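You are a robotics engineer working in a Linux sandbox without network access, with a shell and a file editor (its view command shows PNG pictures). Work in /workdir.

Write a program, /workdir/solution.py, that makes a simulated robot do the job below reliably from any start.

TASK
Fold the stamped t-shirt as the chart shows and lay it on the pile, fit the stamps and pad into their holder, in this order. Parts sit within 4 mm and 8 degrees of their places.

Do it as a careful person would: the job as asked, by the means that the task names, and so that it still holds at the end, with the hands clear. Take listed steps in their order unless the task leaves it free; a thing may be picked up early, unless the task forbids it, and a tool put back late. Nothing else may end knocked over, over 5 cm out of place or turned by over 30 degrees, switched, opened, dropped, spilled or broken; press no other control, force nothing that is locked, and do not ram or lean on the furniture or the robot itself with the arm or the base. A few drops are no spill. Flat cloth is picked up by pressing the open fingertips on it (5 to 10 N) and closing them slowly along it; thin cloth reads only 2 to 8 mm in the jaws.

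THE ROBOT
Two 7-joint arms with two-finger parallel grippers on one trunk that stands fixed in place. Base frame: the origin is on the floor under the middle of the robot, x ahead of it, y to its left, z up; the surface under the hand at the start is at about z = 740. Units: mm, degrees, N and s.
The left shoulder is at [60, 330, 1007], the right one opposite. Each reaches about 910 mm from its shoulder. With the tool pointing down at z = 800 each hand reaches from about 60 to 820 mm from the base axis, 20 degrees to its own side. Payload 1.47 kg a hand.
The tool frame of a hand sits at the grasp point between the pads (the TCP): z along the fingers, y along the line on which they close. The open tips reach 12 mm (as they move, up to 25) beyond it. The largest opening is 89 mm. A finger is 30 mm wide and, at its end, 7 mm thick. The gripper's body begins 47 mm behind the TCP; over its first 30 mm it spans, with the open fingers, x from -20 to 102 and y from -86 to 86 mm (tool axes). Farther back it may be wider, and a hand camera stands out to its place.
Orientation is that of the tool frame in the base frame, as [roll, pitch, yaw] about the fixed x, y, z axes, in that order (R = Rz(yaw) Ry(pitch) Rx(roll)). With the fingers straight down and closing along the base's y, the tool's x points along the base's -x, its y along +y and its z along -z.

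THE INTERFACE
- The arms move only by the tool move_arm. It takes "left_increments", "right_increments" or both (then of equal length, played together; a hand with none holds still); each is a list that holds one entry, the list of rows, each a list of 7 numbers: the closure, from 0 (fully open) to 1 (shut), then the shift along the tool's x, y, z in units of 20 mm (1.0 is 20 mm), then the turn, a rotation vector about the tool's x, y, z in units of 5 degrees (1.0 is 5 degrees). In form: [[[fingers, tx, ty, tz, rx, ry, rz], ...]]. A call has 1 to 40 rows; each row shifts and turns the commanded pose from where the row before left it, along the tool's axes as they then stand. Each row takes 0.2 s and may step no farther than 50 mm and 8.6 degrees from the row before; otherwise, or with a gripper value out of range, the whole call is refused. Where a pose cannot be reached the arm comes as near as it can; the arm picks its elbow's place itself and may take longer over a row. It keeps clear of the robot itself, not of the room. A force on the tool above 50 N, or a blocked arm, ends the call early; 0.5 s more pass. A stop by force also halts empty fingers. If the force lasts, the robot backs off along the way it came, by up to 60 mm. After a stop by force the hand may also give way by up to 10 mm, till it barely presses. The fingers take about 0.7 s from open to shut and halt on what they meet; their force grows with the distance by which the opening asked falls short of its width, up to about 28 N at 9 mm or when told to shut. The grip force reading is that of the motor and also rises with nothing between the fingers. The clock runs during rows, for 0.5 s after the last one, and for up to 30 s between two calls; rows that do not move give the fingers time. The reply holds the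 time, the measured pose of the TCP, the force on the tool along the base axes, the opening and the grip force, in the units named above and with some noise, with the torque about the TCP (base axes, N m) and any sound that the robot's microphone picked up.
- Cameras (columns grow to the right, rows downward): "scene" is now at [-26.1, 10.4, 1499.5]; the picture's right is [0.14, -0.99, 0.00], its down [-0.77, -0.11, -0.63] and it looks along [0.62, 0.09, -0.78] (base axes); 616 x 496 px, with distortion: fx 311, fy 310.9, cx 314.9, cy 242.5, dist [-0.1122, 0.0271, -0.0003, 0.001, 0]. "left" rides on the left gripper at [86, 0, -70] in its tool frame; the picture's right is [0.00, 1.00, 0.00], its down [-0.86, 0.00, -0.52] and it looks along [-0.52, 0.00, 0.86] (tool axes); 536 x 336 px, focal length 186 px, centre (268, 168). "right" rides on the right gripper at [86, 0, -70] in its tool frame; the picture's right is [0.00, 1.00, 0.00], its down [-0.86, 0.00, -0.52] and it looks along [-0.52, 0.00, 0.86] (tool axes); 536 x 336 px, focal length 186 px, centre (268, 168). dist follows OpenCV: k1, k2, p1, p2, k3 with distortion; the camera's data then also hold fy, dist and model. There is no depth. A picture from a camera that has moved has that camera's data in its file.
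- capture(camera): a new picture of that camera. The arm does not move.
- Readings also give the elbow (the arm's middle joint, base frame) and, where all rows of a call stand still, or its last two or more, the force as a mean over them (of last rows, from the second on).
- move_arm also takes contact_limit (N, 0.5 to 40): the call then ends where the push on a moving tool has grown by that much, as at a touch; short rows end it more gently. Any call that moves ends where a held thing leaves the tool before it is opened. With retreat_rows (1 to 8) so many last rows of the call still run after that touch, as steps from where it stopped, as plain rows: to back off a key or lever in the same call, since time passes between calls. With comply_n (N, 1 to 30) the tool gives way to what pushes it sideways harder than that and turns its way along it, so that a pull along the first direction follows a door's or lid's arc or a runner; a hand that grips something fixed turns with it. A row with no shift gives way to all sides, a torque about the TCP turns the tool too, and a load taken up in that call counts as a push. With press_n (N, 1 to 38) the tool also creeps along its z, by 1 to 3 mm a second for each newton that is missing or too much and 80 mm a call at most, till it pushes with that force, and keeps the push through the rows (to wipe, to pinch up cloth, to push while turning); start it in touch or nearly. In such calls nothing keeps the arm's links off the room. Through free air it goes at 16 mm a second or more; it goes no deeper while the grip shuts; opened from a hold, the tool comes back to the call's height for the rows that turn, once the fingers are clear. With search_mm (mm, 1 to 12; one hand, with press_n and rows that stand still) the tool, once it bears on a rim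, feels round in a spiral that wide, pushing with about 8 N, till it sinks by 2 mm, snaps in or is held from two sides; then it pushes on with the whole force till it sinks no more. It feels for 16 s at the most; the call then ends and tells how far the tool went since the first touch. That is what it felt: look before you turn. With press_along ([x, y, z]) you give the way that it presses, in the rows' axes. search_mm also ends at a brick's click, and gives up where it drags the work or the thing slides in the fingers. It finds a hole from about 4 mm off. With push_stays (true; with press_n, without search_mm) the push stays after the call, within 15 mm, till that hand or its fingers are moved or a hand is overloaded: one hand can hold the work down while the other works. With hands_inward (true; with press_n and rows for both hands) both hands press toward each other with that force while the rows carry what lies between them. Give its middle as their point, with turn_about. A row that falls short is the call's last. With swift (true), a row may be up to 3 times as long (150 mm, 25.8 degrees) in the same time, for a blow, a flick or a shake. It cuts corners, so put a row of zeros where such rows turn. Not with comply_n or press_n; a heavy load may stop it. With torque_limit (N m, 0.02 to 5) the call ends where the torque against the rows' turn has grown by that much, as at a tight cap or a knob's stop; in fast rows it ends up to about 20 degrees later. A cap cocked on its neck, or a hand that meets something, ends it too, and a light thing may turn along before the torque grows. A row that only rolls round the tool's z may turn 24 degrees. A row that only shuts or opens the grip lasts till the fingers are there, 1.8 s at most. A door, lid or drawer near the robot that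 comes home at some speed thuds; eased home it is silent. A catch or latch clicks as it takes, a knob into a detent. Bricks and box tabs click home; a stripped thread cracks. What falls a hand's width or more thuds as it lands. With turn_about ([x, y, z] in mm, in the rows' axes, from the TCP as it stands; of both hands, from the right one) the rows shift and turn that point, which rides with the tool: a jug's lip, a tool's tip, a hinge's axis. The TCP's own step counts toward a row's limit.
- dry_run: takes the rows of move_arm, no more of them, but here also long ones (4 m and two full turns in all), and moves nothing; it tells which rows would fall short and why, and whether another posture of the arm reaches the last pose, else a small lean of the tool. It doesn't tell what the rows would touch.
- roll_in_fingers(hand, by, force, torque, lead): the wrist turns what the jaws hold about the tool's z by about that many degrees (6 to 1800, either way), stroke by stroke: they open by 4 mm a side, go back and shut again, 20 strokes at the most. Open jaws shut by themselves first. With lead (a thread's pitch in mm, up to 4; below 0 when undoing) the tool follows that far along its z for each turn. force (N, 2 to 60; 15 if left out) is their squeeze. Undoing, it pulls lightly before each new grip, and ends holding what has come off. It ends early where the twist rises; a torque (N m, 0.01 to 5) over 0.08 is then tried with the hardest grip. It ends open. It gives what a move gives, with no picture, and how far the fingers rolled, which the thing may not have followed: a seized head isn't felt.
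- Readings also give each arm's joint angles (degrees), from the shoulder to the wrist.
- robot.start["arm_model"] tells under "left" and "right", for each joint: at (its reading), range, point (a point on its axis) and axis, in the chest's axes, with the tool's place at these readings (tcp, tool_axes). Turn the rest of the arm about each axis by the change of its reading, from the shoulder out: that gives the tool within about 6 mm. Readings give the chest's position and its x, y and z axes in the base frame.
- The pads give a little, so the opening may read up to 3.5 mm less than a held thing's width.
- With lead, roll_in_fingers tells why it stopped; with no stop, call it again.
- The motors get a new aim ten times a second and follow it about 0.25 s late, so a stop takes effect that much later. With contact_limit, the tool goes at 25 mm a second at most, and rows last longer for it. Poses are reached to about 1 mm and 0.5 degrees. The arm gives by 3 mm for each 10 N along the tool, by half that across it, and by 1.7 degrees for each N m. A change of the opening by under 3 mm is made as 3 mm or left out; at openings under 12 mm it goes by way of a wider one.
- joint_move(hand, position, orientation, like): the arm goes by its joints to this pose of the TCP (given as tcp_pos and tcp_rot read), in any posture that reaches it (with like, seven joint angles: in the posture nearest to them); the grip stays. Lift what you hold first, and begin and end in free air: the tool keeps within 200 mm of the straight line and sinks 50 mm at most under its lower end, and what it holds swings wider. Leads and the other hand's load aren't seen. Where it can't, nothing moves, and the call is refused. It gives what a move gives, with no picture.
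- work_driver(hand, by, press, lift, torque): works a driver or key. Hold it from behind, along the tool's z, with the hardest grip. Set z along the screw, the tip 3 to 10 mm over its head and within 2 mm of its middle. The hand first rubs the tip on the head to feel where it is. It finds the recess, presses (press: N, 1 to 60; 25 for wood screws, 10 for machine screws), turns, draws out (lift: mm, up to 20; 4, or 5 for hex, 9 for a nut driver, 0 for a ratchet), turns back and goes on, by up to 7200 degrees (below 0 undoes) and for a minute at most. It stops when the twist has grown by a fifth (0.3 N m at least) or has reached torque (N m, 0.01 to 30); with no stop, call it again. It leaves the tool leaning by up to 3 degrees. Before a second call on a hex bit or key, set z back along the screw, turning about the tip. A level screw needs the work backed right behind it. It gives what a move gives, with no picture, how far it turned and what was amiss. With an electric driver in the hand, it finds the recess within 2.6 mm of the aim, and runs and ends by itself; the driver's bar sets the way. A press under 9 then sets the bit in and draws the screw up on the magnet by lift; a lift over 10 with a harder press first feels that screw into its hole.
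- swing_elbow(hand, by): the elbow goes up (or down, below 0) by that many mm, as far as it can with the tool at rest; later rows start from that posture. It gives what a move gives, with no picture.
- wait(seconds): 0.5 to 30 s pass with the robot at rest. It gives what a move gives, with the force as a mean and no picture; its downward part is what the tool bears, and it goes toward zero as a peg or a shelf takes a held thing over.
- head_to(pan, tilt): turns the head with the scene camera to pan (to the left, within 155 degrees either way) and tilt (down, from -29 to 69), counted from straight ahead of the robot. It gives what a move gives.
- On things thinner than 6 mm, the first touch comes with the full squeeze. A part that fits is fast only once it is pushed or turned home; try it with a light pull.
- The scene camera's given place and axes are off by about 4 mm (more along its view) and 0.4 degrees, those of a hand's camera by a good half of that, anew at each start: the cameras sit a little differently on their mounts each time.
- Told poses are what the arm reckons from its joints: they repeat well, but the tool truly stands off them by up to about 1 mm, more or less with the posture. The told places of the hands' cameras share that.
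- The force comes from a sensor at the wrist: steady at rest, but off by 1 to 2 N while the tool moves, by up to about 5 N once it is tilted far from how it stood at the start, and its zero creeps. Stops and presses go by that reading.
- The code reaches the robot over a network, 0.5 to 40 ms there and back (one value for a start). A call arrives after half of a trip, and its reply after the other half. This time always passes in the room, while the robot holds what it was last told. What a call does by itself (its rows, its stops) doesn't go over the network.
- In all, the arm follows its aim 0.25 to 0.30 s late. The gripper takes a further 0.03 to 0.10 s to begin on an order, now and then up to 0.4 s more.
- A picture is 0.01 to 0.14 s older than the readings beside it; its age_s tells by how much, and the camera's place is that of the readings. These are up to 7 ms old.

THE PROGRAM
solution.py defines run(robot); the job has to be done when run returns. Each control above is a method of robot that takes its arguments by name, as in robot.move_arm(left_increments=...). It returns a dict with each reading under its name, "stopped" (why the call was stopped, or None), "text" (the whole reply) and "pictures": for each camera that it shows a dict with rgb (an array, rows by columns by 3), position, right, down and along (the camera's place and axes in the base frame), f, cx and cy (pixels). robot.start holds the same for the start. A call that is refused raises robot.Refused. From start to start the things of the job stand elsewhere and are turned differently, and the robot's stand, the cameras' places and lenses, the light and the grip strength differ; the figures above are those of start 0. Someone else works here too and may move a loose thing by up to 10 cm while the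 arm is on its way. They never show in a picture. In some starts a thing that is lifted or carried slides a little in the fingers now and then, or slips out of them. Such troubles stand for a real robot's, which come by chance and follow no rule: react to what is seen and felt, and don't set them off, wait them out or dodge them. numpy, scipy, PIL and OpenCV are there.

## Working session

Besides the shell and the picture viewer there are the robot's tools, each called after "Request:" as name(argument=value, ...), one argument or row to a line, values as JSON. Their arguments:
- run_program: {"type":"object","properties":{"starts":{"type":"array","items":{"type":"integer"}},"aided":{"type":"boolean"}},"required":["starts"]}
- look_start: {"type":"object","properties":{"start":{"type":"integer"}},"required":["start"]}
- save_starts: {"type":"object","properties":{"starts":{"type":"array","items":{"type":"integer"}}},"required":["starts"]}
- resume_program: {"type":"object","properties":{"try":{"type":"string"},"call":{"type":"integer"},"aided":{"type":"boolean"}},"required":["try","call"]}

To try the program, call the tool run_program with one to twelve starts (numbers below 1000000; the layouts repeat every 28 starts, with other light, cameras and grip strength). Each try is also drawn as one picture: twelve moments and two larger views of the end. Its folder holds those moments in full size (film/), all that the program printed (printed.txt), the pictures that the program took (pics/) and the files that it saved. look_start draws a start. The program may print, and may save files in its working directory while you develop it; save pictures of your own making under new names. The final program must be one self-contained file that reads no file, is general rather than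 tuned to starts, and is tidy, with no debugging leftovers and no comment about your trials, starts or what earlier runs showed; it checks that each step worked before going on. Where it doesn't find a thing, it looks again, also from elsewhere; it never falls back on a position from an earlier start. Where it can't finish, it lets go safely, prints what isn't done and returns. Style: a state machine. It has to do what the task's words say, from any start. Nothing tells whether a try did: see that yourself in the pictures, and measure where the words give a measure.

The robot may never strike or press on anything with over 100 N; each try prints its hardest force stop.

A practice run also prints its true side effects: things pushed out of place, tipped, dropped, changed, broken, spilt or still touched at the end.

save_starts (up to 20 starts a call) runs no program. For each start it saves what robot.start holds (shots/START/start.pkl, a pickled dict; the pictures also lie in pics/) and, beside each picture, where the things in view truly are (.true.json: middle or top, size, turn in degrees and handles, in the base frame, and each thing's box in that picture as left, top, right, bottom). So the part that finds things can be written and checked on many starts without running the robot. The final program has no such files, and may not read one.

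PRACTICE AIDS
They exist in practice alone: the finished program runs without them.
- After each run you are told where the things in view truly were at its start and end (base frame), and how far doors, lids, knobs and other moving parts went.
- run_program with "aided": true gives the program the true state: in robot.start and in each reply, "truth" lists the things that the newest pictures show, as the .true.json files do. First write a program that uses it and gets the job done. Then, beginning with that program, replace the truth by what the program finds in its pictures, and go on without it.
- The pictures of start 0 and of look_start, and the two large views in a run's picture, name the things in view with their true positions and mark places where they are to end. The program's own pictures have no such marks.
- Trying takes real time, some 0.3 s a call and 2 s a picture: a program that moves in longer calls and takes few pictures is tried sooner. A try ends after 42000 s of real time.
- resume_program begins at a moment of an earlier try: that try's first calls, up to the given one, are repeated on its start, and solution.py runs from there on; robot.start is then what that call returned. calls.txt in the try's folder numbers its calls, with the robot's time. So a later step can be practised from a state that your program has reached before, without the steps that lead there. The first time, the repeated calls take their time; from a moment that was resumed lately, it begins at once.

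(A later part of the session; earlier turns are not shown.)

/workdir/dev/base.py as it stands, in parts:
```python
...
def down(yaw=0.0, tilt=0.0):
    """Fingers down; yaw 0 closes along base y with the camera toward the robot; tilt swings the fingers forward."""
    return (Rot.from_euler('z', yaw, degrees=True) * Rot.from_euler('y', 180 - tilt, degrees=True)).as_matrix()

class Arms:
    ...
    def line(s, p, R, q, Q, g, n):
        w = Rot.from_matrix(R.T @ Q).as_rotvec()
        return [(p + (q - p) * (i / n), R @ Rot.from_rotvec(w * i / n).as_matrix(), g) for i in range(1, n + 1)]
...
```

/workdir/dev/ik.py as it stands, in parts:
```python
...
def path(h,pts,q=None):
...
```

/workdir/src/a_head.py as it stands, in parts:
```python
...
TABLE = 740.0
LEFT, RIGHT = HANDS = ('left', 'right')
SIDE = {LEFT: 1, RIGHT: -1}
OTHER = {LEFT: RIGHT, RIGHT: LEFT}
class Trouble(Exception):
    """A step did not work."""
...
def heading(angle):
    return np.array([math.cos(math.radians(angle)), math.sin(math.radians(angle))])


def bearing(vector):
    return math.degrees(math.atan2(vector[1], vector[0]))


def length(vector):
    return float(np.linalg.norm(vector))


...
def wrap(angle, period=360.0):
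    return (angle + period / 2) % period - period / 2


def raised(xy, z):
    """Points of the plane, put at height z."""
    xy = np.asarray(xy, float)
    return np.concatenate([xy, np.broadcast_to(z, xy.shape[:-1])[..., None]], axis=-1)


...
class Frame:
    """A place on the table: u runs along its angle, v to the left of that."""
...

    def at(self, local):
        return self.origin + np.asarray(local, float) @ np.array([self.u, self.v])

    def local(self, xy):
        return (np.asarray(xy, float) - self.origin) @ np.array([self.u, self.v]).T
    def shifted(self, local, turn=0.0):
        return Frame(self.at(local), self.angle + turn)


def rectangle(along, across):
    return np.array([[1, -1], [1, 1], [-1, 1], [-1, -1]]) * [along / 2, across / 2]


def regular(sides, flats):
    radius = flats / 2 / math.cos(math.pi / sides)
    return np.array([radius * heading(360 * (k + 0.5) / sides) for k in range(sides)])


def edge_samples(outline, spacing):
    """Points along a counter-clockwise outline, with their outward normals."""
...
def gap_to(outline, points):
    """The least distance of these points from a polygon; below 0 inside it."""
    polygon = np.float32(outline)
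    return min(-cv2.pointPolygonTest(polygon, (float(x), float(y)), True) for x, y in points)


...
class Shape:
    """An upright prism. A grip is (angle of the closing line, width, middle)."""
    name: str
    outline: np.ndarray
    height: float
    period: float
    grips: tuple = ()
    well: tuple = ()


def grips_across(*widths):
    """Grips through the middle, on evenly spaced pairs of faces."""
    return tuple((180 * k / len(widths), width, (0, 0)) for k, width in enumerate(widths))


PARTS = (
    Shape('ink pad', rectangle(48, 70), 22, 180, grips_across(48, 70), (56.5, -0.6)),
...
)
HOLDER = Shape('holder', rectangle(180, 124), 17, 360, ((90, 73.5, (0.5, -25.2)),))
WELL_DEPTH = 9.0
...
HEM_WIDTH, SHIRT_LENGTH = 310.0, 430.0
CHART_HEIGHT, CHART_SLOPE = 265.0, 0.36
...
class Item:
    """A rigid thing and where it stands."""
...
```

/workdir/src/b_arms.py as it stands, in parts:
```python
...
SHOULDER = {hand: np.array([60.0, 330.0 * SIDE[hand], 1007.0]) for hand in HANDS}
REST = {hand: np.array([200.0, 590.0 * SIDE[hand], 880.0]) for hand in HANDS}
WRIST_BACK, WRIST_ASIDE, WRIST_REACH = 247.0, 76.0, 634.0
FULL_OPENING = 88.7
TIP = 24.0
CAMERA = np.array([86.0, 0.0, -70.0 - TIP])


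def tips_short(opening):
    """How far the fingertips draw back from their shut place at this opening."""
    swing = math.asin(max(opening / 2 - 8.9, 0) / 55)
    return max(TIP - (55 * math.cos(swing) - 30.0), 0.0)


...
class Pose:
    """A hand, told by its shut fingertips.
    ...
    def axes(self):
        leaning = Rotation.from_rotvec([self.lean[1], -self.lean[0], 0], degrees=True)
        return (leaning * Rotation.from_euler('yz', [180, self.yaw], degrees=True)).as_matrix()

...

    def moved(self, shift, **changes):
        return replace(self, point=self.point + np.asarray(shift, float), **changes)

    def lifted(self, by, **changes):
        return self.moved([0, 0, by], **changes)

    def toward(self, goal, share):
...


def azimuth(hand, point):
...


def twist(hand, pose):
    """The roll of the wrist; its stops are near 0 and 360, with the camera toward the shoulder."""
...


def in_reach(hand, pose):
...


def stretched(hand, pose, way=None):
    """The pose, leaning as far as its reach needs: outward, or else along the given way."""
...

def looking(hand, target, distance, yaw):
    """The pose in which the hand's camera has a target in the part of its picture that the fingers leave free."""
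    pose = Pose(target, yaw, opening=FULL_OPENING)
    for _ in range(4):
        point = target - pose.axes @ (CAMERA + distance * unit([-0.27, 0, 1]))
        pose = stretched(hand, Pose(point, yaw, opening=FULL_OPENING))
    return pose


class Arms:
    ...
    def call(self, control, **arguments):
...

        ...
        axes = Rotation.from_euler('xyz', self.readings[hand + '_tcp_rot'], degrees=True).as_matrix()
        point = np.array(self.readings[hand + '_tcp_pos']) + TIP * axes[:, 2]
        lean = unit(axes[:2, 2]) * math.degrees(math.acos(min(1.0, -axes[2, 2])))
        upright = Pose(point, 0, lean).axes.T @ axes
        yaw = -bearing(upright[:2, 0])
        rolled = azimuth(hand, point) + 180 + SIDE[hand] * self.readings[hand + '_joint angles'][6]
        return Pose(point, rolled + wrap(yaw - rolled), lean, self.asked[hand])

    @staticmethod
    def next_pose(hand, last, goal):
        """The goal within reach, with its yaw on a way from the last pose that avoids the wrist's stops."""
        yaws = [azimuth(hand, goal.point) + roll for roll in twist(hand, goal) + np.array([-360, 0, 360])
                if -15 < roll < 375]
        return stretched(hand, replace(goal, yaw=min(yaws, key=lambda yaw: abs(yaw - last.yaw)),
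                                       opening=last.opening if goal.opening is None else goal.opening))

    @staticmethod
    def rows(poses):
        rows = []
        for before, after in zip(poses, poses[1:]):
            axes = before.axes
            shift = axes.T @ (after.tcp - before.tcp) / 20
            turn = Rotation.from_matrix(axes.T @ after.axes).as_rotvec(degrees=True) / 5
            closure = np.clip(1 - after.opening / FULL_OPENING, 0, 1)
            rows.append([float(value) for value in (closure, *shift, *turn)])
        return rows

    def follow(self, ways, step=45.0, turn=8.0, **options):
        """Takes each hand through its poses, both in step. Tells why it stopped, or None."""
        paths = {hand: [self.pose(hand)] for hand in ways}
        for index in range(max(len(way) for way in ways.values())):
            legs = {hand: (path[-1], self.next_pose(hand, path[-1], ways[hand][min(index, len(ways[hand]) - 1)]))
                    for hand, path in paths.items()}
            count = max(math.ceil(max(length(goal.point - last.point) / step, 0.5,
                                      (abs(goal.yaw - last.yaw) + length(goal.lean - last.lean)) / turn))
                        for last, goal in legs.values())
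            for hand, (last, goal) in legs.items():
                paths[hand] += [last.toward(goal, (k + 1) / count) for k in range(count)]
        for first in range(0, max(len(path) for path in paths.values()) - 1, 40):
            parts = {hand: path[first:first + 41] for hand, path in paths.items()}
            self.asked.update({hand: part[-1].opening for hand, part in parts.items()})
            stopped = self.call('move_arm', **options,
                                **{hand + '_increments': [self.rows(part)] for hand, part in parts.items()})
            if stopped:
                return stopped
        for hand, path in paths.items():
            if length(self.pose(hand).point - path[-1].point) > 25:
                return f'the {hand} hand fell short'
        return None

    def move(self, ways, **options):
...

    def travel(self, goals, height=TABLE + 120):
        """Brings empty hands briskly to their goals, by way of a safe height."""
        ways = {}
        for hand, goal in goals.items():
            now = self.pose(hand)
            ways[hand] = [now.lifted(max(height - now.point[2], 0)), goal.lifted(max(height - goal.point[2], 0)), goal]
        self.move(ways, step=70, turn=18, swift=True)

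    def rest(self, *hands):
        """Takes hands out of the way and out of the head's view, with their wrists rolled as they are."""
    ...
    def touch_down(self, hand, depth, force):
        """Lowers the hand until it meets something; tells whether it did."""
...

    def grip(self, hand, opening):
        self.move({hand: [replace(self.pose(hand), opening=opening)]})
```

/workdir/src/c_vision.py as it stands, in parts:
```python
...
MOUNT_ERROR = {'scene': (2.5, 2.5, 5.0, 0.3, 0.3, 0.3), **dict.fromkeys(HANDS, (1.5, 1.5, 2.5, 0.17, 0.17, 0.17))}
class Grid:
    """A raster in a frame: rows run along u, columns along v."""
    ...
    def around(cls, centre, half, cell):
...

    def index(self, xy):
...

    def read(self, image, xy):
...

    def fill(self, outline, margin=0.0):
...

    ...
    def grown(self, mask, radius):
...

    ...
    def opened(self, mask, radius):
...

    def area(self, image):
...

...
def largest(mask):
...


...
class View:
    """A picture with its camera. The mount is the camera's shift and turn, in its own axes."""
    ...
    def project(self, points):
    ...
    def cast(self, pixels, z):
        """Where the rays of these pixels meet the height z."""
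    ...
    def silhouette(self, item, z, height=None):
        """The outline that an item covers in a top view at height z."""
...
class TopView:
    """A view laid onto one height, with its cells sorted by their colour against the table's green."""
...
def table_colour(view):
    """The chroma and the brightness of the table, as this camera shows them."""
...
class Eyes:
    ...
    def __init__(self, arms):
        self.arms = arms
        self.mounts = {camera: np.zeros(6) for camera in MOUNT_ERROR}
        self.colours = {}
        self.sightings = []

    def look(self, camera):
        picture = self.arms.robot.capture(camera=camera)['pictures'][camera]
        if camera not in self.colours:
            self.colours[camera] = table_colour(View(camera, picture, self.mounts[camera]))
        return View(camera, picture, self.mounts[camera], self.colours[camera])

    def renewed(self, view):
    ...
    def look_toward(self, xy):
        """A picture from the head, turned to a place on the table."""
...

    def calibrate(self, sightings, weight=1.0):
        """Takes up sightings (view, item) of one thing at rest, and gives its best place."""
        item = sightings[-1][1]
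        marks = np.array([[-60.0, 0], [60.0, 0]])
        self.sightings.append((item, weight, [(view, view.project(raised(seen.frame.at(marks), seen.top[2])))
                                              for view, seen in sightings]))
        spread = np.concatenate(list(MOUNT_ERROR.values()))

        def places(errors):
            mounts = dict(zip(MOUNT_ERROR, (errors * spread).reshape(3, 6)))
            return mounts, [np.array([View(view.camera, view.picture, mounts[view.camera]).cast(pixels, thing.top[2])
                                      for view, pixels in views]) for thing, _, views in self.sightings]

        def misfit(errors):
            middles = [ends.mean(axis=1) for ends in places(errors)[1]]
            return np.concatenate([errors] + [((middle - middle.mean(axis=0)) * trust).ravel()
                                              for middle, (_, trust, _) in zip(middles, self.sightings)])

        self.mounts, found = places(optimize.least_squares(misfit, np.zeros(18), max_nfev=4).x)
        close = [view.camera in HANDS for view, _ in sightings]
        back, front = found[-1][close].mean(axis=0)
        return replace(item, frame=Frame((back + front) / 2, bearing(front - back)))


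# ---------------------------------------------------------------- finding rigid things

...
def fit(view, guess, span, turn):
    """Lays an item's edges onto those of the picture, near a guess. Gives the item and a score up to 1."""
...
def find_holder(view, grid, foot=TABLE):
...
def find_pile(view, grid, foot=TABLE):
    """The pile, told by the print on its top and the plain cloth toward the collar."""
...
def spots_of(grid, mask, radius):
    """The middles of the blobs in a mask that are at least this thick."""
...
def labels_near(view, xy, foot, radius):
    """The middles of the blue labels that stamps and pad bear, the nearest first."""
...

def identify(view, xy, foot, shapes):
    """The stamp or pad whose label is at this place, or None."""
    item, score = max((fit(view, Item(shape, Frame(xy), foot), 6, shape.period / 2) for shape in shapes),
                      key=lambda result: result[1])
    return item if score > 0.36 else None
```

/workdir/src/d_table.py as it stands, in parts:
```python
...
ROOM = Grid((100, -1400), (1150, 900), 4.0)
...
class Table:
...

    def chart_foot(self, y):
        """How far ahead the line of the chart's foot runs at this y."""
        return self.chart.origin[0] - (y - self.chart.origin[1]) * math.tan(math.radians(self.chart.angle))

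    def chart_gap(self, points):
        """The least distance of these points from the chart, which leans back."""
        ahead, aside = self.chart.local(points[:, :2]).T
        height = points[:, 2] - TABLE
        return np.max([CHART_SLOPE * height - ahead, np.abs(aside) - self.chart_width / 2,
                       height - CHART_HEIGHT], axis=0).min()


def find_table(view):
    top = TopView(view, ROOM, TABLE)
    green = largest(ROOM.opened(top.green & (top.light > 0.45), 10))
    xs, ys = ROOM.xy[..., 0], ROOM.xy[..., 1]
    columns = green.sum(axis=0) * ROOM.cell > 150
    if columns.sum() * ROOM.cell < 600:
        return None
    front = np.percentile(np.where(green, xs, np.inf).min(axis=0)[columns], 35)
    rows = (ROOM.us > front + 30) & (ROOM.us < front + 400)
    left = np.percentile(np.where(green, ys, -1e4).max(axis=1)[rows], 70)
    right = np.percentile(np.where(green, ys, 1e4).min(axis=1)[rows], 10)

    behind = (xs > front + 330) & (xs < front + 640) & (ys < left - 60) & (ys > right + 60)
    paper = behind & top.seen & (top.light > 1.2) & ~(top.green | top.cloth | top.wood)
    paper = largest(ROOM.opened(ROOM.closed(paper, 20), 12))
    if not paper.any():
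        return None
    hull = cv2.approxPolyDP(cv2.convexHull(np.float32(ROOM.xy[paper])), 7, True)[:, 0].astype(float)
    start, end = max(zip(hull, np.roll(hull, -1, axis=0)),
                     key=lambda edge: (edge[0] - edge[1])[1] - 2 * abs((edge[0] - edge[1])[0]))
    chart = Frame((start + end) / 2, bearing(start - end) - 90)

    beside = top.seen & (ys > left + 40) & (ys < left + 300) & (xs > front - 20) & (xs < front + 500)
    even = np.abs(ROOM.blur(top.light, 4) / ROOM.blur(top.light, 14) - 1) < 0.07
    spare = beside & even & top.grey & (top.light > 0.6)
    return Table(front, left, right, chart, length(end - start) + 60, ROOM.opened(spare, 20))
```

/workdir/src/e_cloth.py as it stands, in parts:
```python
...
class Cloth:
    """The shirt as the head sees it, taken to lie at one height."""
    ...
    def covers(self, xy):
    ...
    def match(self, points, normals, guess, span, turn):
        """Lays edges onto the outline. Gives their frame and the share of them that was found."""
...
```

View /workdir/tmp/a.png

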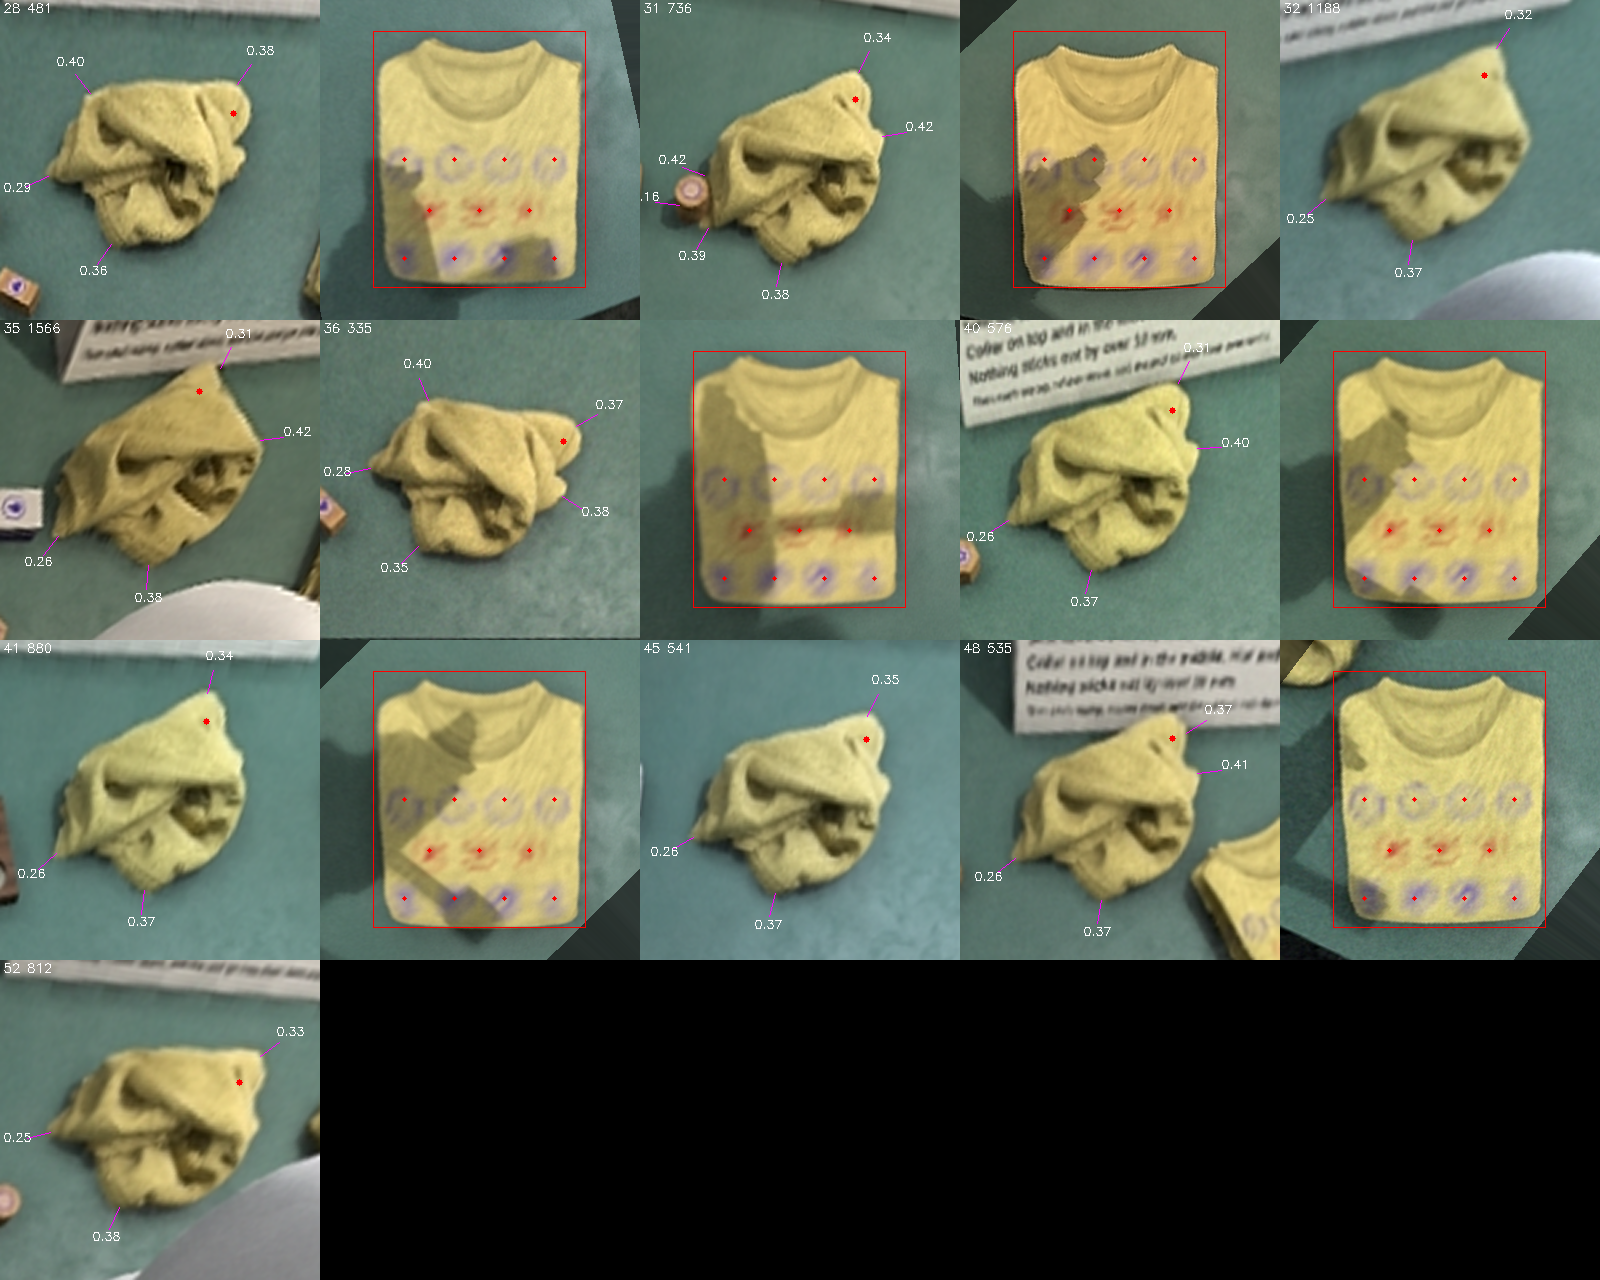

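```bash
cd /workdir; python3 - <<'EOF'
p='src/b_arms.py'; s=open(p).read()
s=s.replace("REST = {hand: np.array([200.0, 590.0 * SIDE[hand], 880.0]) for hand in HANDS}","REST = {hand: np.array([170.0, 680.0 * SIDE[hand], 880.0]) for hand in HANDS}")
s=s.replace('''CAMERA = np.array([86.0, 0.0, -70.0 - TIP])
''','''CAMERA = np.array([86.0, 0.0, -70.0 - TIP])
BODY = np.array([*itertools.product((-15, 15), (-30, 30), (0,)), *itertools.product((-20, 102), (-86, 86), (-71,)),
                 *itertools.product((115,), (-45, 45), (-94,)), *itertools.product((-45, 45), (-45, 45), (-130, -250))])
''')
s=s.replace('''    def moved(self, shift, **changes):''','''    def at(self, local):
        return self.point + np.asarray(local, float) @ self.axes.T

    def moved(self, shift, **changes):''')
s=s.replace('''def looking(''','''def squarely(hand, pose):
    """The pose, leaning as far as its reach needs, but only so that both fingertips stay level."""
    way = heading(pose.yaw)
    return stretched(hand, pose, way if way @ heading(azimuth(hand, pose.point)) > 0 else -way)


def looking(''')
s=s.replace('''    def follow(self, ways, step=45.0, turn=8.0, **options):
        """Takes each hand through its poses, both in step. Tells why it stopped, or None."""''','''    @staticmethod
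    def between(hand, last, goal, share, curved):
        """A pose on the straight way, or on a curve round the shoulder."""
        pose = last.toward(goal, share)
        if not curved:
            return pose
        centre = SHOULDER[hand][:2]
        radius, angle = np.dot([1 - share, share], [(length(end.point[:2] - centre), azimuth(hand, end.point))
                                                    for end in (last, goal)])
        return replace(pose, point=raised(centre + radius * heading(angle), pose.point[2]))

    def follow(self, ways, step=45.0, turn=8.0, curved=False, **options):
        """Takes each hand through its poses, both in step. Tells why it stopped, or None."""''')
s=s.replace("paths[hand] += [last.toward(goal, (k + 1) / count) for k in range(count)]","paths[hand] += [self.between(hand, last, goal, (k + 1) / count, curved) for k in range(count)]")
s=s.replace("if length(self.pose(hand).point - path[-1].point) > 25:","if 'press_n' not in options and length(self.pose(hand).point - path[-1].point) > 25:")
s=s.replace("self.move(ways, step=70, turn=18, swift=True)","self.move(ways, step=70, turn=18, curved=True, swift=True)")
s=s.replace("def travel(self, goals, height=TABLE + 120):","def travel(self, goals, height=TABLE + 110):")
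s=s.replace('''    def grip(self, hand, opening):
        self.move({hand: [replace(self.pose(hand), opening=opening)]})
''','''    def grip(self, hand, opening):
        self.move({hand: [replace(self.pose(hand), opening=opening)]})

    def let_go(self):
        """Sets down what the hands hold, opens them and lifts them clear."""
        for hand in HANDS:
            if self.asked[hand] == 0 and self.opening(hand) > 15:
                self.touch_down(hand, self.pose(hand).point[2] - TABLE, 4)
            if self.asked[hand] == 0:
                self.follow({hand: [replace(self.pose(hand), opening=min(self.opening(hand) + 16, FULL_OPENING))]})
        self.follow({hand: [self.pose(hand).lifted(max(TABLE + 110 - self.pose(hand).point[2], 0))] for hand in HANDS},
                    step=20)
        self.follow({hand: [replace(self.pose(hand), opening=60)] * 3 for hand in HANDS})
''')
open(p,'w').write(s)

p='src/c_vision.py'; s=open(p).read()
old=s[s.index("    def calibrate(self"):s.index("# ---------------------------------------------------------------- finding rigid")]
s=s.replace(old,'''    def calibrate(self, sightings, trust):
        """Takes up sightings (view, item) of one thing at rest, and gives that thing where it best fits them."""
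        item = sightings[-1][1]
        self.sightings.append((item.top[2], trust, [(view, view.project(seen.top)) for view, seen in sightings]))
        spread = np.concatenate(list(MOUNT_ERROR.values()))

        def places(errors):
            mounts = dict(zip(MOUNT_ERROR, (errors * spread).reshape(3, 6)))
            return mounts, [np.array([View(view.camera, view.picture, mounts[view.camera]).cast(pixel, z)
                                      for view, pixel in views]) for z, _, views in self.sightings]

        def misfit(errors):
            return np.concatenate([errors] + [((seen - seen.mean(axis=0)) * weight).ravel()
                                              for seen, (_, weight, _) in zip(places(errors)[1], self.sightings)])

        self.mounts, found = places(optimize.least_squares(misfit, np.zeros(18), method='lm', max_nfev=40).x)
        return replace(item, frame=Frame(found[-1].mean(axis=0), item.frame.angle))


''')
old=s[s.index("def identify"):]
s=s.replace(old,'''def identify(view, xy, shape, foot=TABLE):
    """How a shape would stand with its label at this place, and its score."""
    return fit(view, Item(shape, Frame(xy), foot), 6, shape.period / 2)


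''')
open(p,'w').write(s)

p='src/d_table.py'; s=open(p).read()
s=s.replace('''    green = largest(ROOM.opened(top.green & (top.light > 0.45), 10))
''','''    green = largest(ROOM.opened(top.green & (top.light > 0.45) | top.cloth & (ROOM.xy[..., 0] < 750), 10))
''')
old=s[s.index("    def chart_foot"):s.index("    def chart_gap")]
s=s.replace(old,'''    def room_ahead(self, y, half):
        """How far ahead the table is free of the chart, in a lane about this y."""
        foot = self.chart.at([(0, v) for v in np.linspace(-1, 1, 40) * self.chart_width / 2])
        return foot[np.abs(foot[:, 1] - y) < half, 0].min(initial=self.front + 560)

''')
s=s.replace('''                       height - CHART_HEIGHT], axis=0).min()
''','''                       height - CHART_HEIGHT], axis=0).min()

    def allows(self, hand, pose):
        return in_reach(hand, pose) and 8 < twist(hand, pose) < 352 and self.chart_gap(pose.at(BODY)) > 5

    def bare(self, grid):
        """The cells of a grid that lie on the table, before the chart or beside it."""
        ahead, aside = np.moveaxis(self.chart.local(grid.xy), -1, 0)
        return grid.fill(self.outline, 40) & ((ahead < 70) | (np.abs(aside) > self.chart_width / 2 + 60))
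''')
s=s.replace("spare = beside & even & top.grey & (top.light > 0.6)","spare = beside & even & (top.red > 0.13) & (top.red < 0.4) & (top.light > 0.6)")
open(p,'w').write(s)

p='src/e_cloth.py'; s=open(p).read()
s=s.rstrip()+'''

    def hem(self, guess=None, sides=(HEM_WIDTH / 2, -HEM_WIDTH / 2)):
        """The shirt's frame, with its origin in the middle of the hem, if the hem and both sides lie open."""
        left, right = sides
        corners = np.array([[0, left], [0, right], [220, right], [220, left]])
        points, normals = edge_samples(corners, 20)
        points, normals = points[normals[:, 0] < 0.5], normals[normals[:, 0] < 0.5]
        guesses = [guess] if guess else [
            Frame((one.point + other.point) / 2, bearing(one.point - other.point) - 90)
            for one, other in itertools.permutations(self.tips(), 2) if 260 < length(one.point - other.point) < 340]
        guesses = [frame for frame in guesses if self.covers(frame.at([(60, 0), (160, 0)])).min() > 0.5]
        frame, score = max((self.match(points, normals, frame, 24, 9) for frame in guesses),
                           key=lambda result: result[1], default=(None, 0))
        return frame if score > 0.72 else None

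    def corner(self, frame, way, depth, among=True):
        """The point, in a frame, that lies farthest along a way while it is this deep inside the cloth."""
        local = frame.local(self.grid.xy[(self.grid.depth(self.mask) >= depth) & among])
        return local[(local @ way).argmax()] if len(local) else None

    def outside(self, outline, margin):
        """The area of cloth that sticks out beyond an outline."""
        return self.grid.area(self.mask & ~self.grid.fill(outline, margin))

    def missing(self, outline):
        """The area within an outline that the cloth leaves bare."""
        return self.grid.area(self.grid.fill(outline) & ~self.mask)


'''
open(p,'w').write(s)
EOF
cat > src/f_scene.py <<'EOF'
# ---------------------------------------------------------------- where everything is

ZONE_HALF = 275.0


class Scene:
    """Finds the things of the job and keeps track of them."""

    def __init__(self, arms, eyes):
        self.arms, self.eyes = arms, eyes
        self.table = self.lane = self.heap = None
        self.holder = self.holder_home = self.pile = self.pile_home = None
        self.parts, self.fitted = {}, set()

    def overview(self, y):
        self.arms.rest(*HANDS)
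        return self.eyes.look_toward(np.array([500.0, y]))

    def close_view(self, target, distance, roll=None, hand=None):
        """A picture from the nearer hand, with its wrist rolled as given or as it is."""
        hand = hand or min(HANDS, key=lambda hand: length(target - SHOULDER[hand]))
        roll = roll or np.clip(twist(hand, self.arms.pose(hand)), 90, 270)
        self.arms.rest(OTHER[hand])
        self.arms.travel({hand: looking(hand, target, distance, azimuth(hand, target) + roll)})
        return self.eyes.look(hand)

    def survey(self):
        self.arms.rest(*HANDS)
        for hand in HANDS:
            self.arms.call('swing_elbow', hand=hand, by=150)
        for y in (-80, -300, 100):
            view = self.overview(y)
            self.table = find_table(view)
            self.holder = self.table and find_holder(view, self.table_grid(4.0))
            if self.holder:
                break
        else:
            raise Trouble('the table with the chart and the holder was not found')
        self.survey_pile(view)
        self.holder = self.sight_twice(self.holder, view)
        self.holder_home = self.holder
        self.survey_parts(view)
        self.lane = min(self.table.left - ZONE_HALF + 10, max(-60.0, self.pile.outline[:, 1].max() + ZONE_HALF + 10))
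        self.heap = self.shirt(self.eyes.renewed(view), TABLE + 10).outline[::4]

    def table_grid(self, cell):
        table = self.table
        return Grid((table.front - 80, table.left - 1400), (table.front + 600, table.left + 300), cell)

    def survey_pile(self, overview):
        from_head = rough = find_pile(overview, self.table_grid(4.0))
        for y in (self.table.left - 1100, self.table.left - 900):
            spot = np.array([self.table.front + 230, y])
            rough = rough or find_pile(self.close_view(raised(spot, TABLE), 430, 180), Grid.around(spot, 330, 3.0))
        if not rough:
            raise Trouble('the pile was not found')
        sightings = [(overview, from_head)] if from_head else []
        for roll in (90, 270):
            view = self.close_view(rough.top, 330, roll, RIGHT)
            rough = find_pile(view, Grid.around(rough.frame.origin, 200, 2.0))
            if not rough:
                raise Trouble('the pile was lost from sight')
            sightings.append((view, rough))
        agreeing = [(view, seen) for view, seen in sightings if length(seen.top - rough.top) < 30]
        self.pile = self.pile_home = self.eyes.calibrate(agreeing, 0.5)

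    def sight_twice(self, item, overview=None, hand=None):
        """Looks at a thing from two opposite sides, which shows how the camera sits on its mount."""
        sightings = [(overview, item)] if overview else []
        for roll in (270, 90):
            view = self.close_view(item.top, 245 if item.shape is HOLDER else 175, roll, hand)
            item, score = fit(view, item, 22, 4)
            if score < 0.27:
                raise Trouble(f'the {item.shape.name} was lost from sight')
            sightings.append((view, item))
        self.eyes.trued.add(view.camera)
        return self.eyes.calibrate(sightings, 1.5)

    def survey_parts(self, overview):
        """Looks closely at whatever small thing stands about, and tells the loose parts apart."""
        shapes = [shape for shape in PARTS if shape not in self.fitted]
        overview = self.eyes.renewed(overview)
        grid = self.table_grid(3.0)
        top = TopView(overview, grid, TABLE + 14)
        ahead, aside = np.moveaxis(self.table.chart.local(grid.xy), -1, 0)
        inside = grid.depth(grid.fill(self.table.outline)) > 12
        inside &= (ahead < -20) | (np.abs(aside) > self.table.chart_width / 2 + 30)
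        things = inside & top.seen & ~top.green & ~grid.grown(top.cloth & ~top.wood, 6)
        things &= ~grid.fill(overview.silhouette(self.holder, top.z), 10)
        spots = [item.frame.origin for item in self.parts.values() if item.shape in shapes] + spots_of(grid, things, 8)
        found = []
        for spot in spots:
            if len(found) >= len(shapes) or any(length(spot - fits[0][0].frame.origin) < 30 for _, fits in found):
                continue
            view = self.close_view(raised(spot, TABLE + 26), 195)
            for label in labels_near(view, spot, TABLE, 70):
                fits = [identify(view, label, shape) for shape in shapes]
                known = [fits[0][0].frame.origin for _, fits in found] + [self.well(shape).top[:2] for shape in self.fitted]
                if max(score for _, score in fits) > 0.36 and all(length(label - xy) > 25 for xy in known):
                    found.append((view, fits))
        scores = np.array([[score for _, score in fits] for _, fits in found]).reshape(len(found), len(shapes))
        self.parts = {shape: self.well(shape) for shape in self.fitted}
        for row, column in zip(*optimize.linear_sum_assignment(scores, maximize=True)):
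            view, fits = found[row]
            self.parts[shapes[column]] = item = fits[column][0]
            from_head, score = fit(overview, item, 8, 0)
            if score > 0.3 and len(self.eyes.sightings) < 7:
                self.eyes.calibrate([(overview, from_head), (view, item)], 0.6)

    def well(self, shape):
        """A part as it sits in its well."""
        return Item(shape, self.holder.frame.shifted(shape.well), self.holder.top[2] - WELL_DEPTH)

    def update(self, item):
        if item.shape is HOLDER:
            self.holder = item
            self.parts.update({shape: self.well(shape) for shape in self.fitted})
        else:
            self.parts[item.shape] = item
        return item

    def obstacles(self, item):
        """The outlines that the fingers must miss when they hold this thing."""
        others = [other.outline for other in self.parts.values() if other.shape is not item.shape]
        others += [self.holder.outline] if item.shape is not HOLDER and item.foot == TABLE else []
        return others + ([] if self.heap is None else [self.heap])

    def in_zone(self, xy):
        return (xy[..., 1] < self.lane + ZONE_HALF) & (xy[..., 0] < self.table.front + 500)

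    def shirt(self, view, z, grid=None):
        """The shirt on the table, apart from the pile."""
        grid = grid or self.table_grid(2.5)
        pile = grid.fill(view.silhouette(self.pile, z), 16)
        return Cloth(view, grid, z, self.table.bare(grid) & ~pile)


EOF
cat > src/g_carry.py <<'EOF'
# ---------------------------------------------------------------- carrying rigid things

GRIP_HEIGHT = 11.0
CARRY_HEIGHT = 55.0
FINGER_FOOT = np.array([(x, y) for x in (-15, 0, 15) for y in (0, 11)])


@dataclass(frozen=True)
class Hold:
    """How a hand holds a thing: the closing line in the thing's frame, and the lean about that line."""
    hand: str
    closing: float
    width: float
    middle: tuple
    lean: float

    def pose(self, item, opening=None):
        yaw = item.frame.angle + self.closing - 90
        height = item.foot + GRIP_HEIGHT + 15 * abs(math.sin(math.radians(self.lean)))
        tips = Pose(raised(item.frame.at(self.middle), height), yaw, self.lean * heading(yaw), opening)
        return replace(tips, point=tips.at((0, 0, tips_short(self.width))))

    def fingers(self, item):
        frame = item.frame.shifted(self.middle, self.closing - 90)
        return frame.at(np.vstack([(FINGER_FOOT + [0, self.width / 2]) * [1, side] for side in (1, -1)]))


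class Carrier:
    """Picks up stamps, pad and holder and sets them down."""

    def __init__(self, arms, eyes, scene):
        self.arms, self.eyes, self.scene = arms, eyes, scene

    def cost(self, hold, item):
        pose = hold.pose(item)
        if not self.scene.table.allows(hold.hand, pose):
            return math.inf
        fingers = hold.fingers(item)
        gap = min((gap_to(outline, fingers) for outline in self.scene.obstacles(item)), default=20)
        cramped = max(240 - length(pose.point[:2] - SHOULDER[hold.hand][:2]), 0)
        return math.inf if gap < 0.5 else 2 * max(12 - gap, 0) + 0.4 * abs(hold.lean) + 0.1 * cramped

    def plan(self, item, goal, period):
        """The best hold for bringing a thing to a goal that may be turned by steps of a period, or None."""
        goals = [replace(goal, frame=goal.frame.shifted((0, 0), turn)) for turn in range(0, 360, period)]
        best = (math.inf, None)
        for lean, hand, (closing, width, middle), flip in itertools.product(
                (0, -8, 8, -16, 16, -24), HANDS, item.shape.grips, (0, 180)):
            hold = Hold(hand, closing + flip, width, middle, lean)
            cost = self.cost(hold, item) if 0.8 * abs(lean) < best[0] else math.inf
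            for turned in goals if cost < best[0] else ():
                roll = abs(twist(hand, hold.pose(item)) - twist(hand, hold.pose(turned)))
                total = cost + self.cost(hold, turned) + 0.01 * roll
                if total < best[0]:
                    best = (total, (hold, turned))
        return best[1]

    def free_places(self, item, barred):
        """Free places for a thing, on the green table before the one beside it, and the nearest first."""
        scene = self.scene
        green = ROOM.depth(ROOM.fill(scene.table.outline)) > 8
        free = (green & scene.table.bare(ROOM) | scene.table.spare) & ~barred
        taken = scene.obstacles(item) + [scene.pile.outline]
        for outline in taken + ([] if item.shape is HOLDER else [scene.holder_home.outline]):
            free &= ~ROOM.fill(outline, 28)
        depth, spots = ROOM.depth(free), ROOM.xy[::4, ::4].reshape(-1, 2)
        places = []
        for angle in (0, 90) if item.shape is HOLDER else (item.frame.angle,):
            rim = Frame(np.zeros(2), angle).at(np.vstack([edge_samples(item.shape.outline, 20)[0], item.shape.outline]))
            places += [Item(item.shape, Frame(spot, angle))
                       for spot in spots[ROOM.read(depth, spots[:, None] + rim).min(axis=1) > 4]]
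        return sorted(places, key=lambda place: length(place.top - item.top) + 400 * (place.top[1] > scene.table.left))

    def set_aside(self, item, barred):
        """Carries a thing to a free place from which one hand can bring it to where it belongs."""
        home = self.scene.holder_home.frame.shifted(item.shape.well or (0, 0)).origin

        def linked(one, other):
            return any(max(length(xy - SHOULDER[hand][:2]) for xy in (one, other)) < 770 for hand in HANDS)

        places = [place for place in self.free_places(item, barred) if linked(place.frame.origin, item.frame.origin)]
        handy = [place for place in places if linked(place.frame.origin, home)]
        for place in (handy or places)[::3][:30]:
            plan = self.plan(item, place, 180 if item.shape is HOLDER else 90)
            if plan:
                return self.carry(item, *plan)
        raise Trouble(f'there is no free place for the {item.shape.name}')

    def bring(self, item, goal):
        """Carries a thing to its goal, or else to a place from which it can be brought there."""
        plan = self.plan(item, goal, item.shape.period)
        if plan:
            self.carry(item, *plan)
        else:
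            self.set_aside(item, np.linalg.norm(ROOM.xy - item.frame.origin, axis=-1) < 120)

    def sight(self, hand, item):
        """Finds a thing in the hand's picture: where it was, or else nearby."""
        view = self.eyes.look(hand)
        if item.shape is HOLDER:
            seen, score = fit(view, item, 14, 5)
            seen = seen if score > 0.28 else None
        else:
            others = [other.frame.origin for other in self.scene.parts.values() if other.shape is not item.shape]
            labels = [label for label in labels_near(view, item.frame.origin, item.foot, 130)
                      if all(length(label - xy) > 22 for xy in others)]
            seen, score = identify(view, labels[0], item.shape, item.foot) if labels else (None, 0)
            seen = seen if score > 0.36 else None
        if not seen:
            raise Trouble(f'the {item.shape.name} is not where it was')
        turn = wrap(seen.frame.angle - item.frame.angle, item.shape.period) * (item.shape is not ROUND)
        return self.scene.update(replace(seen, frame=Frame(seen.frame.origin, item.frame.angle + turn)))

    def hover(self, hold, item, opening):
        pose = hold.pose(item, opening)
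        return replace(pose, point=pose.at((-40, 0, -150) if item.shape is HOLDER else (0, 0, -80)))

    def pick_up(self, hold, item):
        arms, hand = self.arms, hold.hand
        opening = min(hold.width + (12 if item.shape is HOLDER else 18), FULL_OPENING)
        arms.rest(OTHER[hand])
        if hand not in self.eyes.trued:
            self.scene.sight_twice(item, hand=hand)
        arms.travel({hand: self.hover(hold, item, opening)})
        seen = self.sight(hand, item)
        if length(seen.top - item.top) > 15 or abs(seen.frame.angle - item.frame.angle) > 15:
            raise Trouble(f'the {item.shape.name} has been moved')
        pose = hold.pose(seen, opening)
        arms.move({hand: [pose.lifted(45), pose.lifted(22), pose.lifted(22)]})
        arms.move({hand: [pose]}, contact_limit=8)
        arms.grip(hand, 0)
        self.check_grip(hold, item)
        arms.move({hand: [pose.lifted(TABLE + CARRY_HEIGHT - item.foot, opening=0)]}, step=20)

    def check_grip(self, hold, item):
        if not -4.5 < self.arms.opening(hold.hand) - hold.width < 2.5:
            raise Trouble(f'the {item.shape.name} is not squarely in the fingers')

    def carry(self, item, hold, goal):
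        arms, hand, seated = self.arms, hold.hand, goal.foot > TABLE
        self.pick_up(hold, item)
        arms.move({hand: [hold.pose(replace(goal, foot=TABLE + CARRY_HEIGHT))]}, step=36, curved=True)
        self.check_grip(hold, item)
        if seated:
            turn = goal.frame.angle - self.scene.holder.frame.angle
            goal = replace(goal, frame=self.sight(hand, self.scene.holder).frame.shifted(item.shape.well, turn))
        pose = hold.pose(goal)
        above = pose.lifted(6 + WELL_DEPTH * seated)
        arms.move({hand: [above, above]}, step=20)
        arms.follow({hand: [pose.lifted(-5)]}, step=4, contact_limit=4)
        if seated and arms.pose(hand).point[2] > pose.point[2] + 2.5:
            arms.follow({hand: [arms.pose(hand)] * 4}, press_n=8, search_mm=4,
                        press_along=[float(value) for value in -pose.axes[2]])
        arms.grip(hand, min(hold.width + 8, FULL_OPENING))
        arms.move({hand: [arms.pose(hand).lifted(35)]}, step=15)
        arms.move({hand: [self.hover(hold, goal, FULL_OPENING)]})
        seen = self.sight(hand, goal)
        if seated:
            self.sight(hand, self.scene.holder)
            if length(seen.top - self.scene.well(item.shape).top) > 3.5:
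                self.scene.update(self.sight(hand, replace(seen, foot=self.scene.holder.top[2] - 3)))
                raise Trouble(f'the {item.shape.name} is not down in its well')
            self.scene.fitted.add(item.shape)

    def slide_pile(self, pile, ways, height):
        """Presses the open fingers on the pile and draws it along the one of these ways that suits the wrist."""
        plans = []
        for way, offset in itertools.product(ways, range(-720, 720, 15)):
            frames = [pile.frame] + way
            if all(15 < frame.angle + offset - azimuth(RIGHT, frame.origin) < 345 for frame in frames):
                poses = [squarely(RIGHT, Pose(raised(frame.origin, TABLE + height - tips_short(FULL_OPENING)),
                                              frame.angle + offset, opening=FULL_OPENING)) for frame in frames]
                if all(self.scene.table.allows(RIGHT, pose) for pose in poses):
                    plans.append((sum(length(pose.lean) for pose in poses), poses))
        if not plans:
            raise Trouble('the pile is out of reach')
        poses = min(plans, key=lambda plan: plan[0])[1]
        self.arms.rest(LEFT)
        self.arms.travel({RIGHT: poses[0].lifted(14)}, TABLE + height + 70)
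        if not self.arms.touch_down(RIGHT, height - 16, 4):
            raise Trouble('the fingers missed the pile')
        sunk = self.arms.pose(RIGHT).point[2] - poses[0].point[2]
        self.arms.move({RIGHT: [pose.lifted(sunk) for pose in [poses[0]] * 3 + poses + [poses[-1]]]},
                       step=16, turn=5, press_n=8)
        self.arms.move({RIGHT: [self.arms.pose(RIGHT).lifted(70)]}, step=20)


EOF
python3 - <<'EOF'
p='/workdir/src/a_head.py'; s=open(p).read()
old=s[s.index("PARTS = ("):s.index("HOLDER = Shape")]
s=s.replace(old,'''SQUARE = Shape('square stamp', rectangle(37, 37), 28, 90, grips_across(37, 37), (0.5, 31.0))
ROUND = Shape('round stamp', regular(36, 40), 28, 60, grips_across(40, 40, 40), (-58.0, 31.0))
HEXAGON = Shape('hexagon stamp', regular(6, 39), 28, 60, grips_across(39, 39, 39), (-58.0, -28.7))
OBLONG = Shape('oblong stamp', rectangle(28, 50), 28, 180, grips_across(28, 50), (0.3, -27.5))
PAD = Shape('ink pad', rectangle(48, 70), 22, 180, grips_across(48, 70), (56.5, -0.6))
PARTS = (SQUARE, ROUND, HEXAGON, OBLONG, PAD)
''').replace("    period: float\n","    period: int\n")
open(p,'w').write(s)
p='/workdir/src/c_vision.py'; s=open(p).read()
s=s.replace('''        self.colours = {}
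        self.sightings = []
''','''        self.colours = {camera: table_colour(View(camera, picture, self.mounts[camera]))
                        for camera, picture in arms.robot.start['pictures'].items()}
        self.sightings, self.trued = [], set()
''').replace('''        if camera not in self.colours:
            self.colours[camera] = table_colour(View(camera, picture, self.mounts[camera]))
        return View(camera, picture, self.mounts[camera], self.colours[camera])
''','''        if camera not in self.colours:
            self.colours[camera] = table_colour(View(camera, picture, self.mounts[camera]))
        return View(camera, picture, self.mounts[camera], self.colours[camera])
''')
open(p,'w').write(s)
EOF
```

```text
(no output)
```

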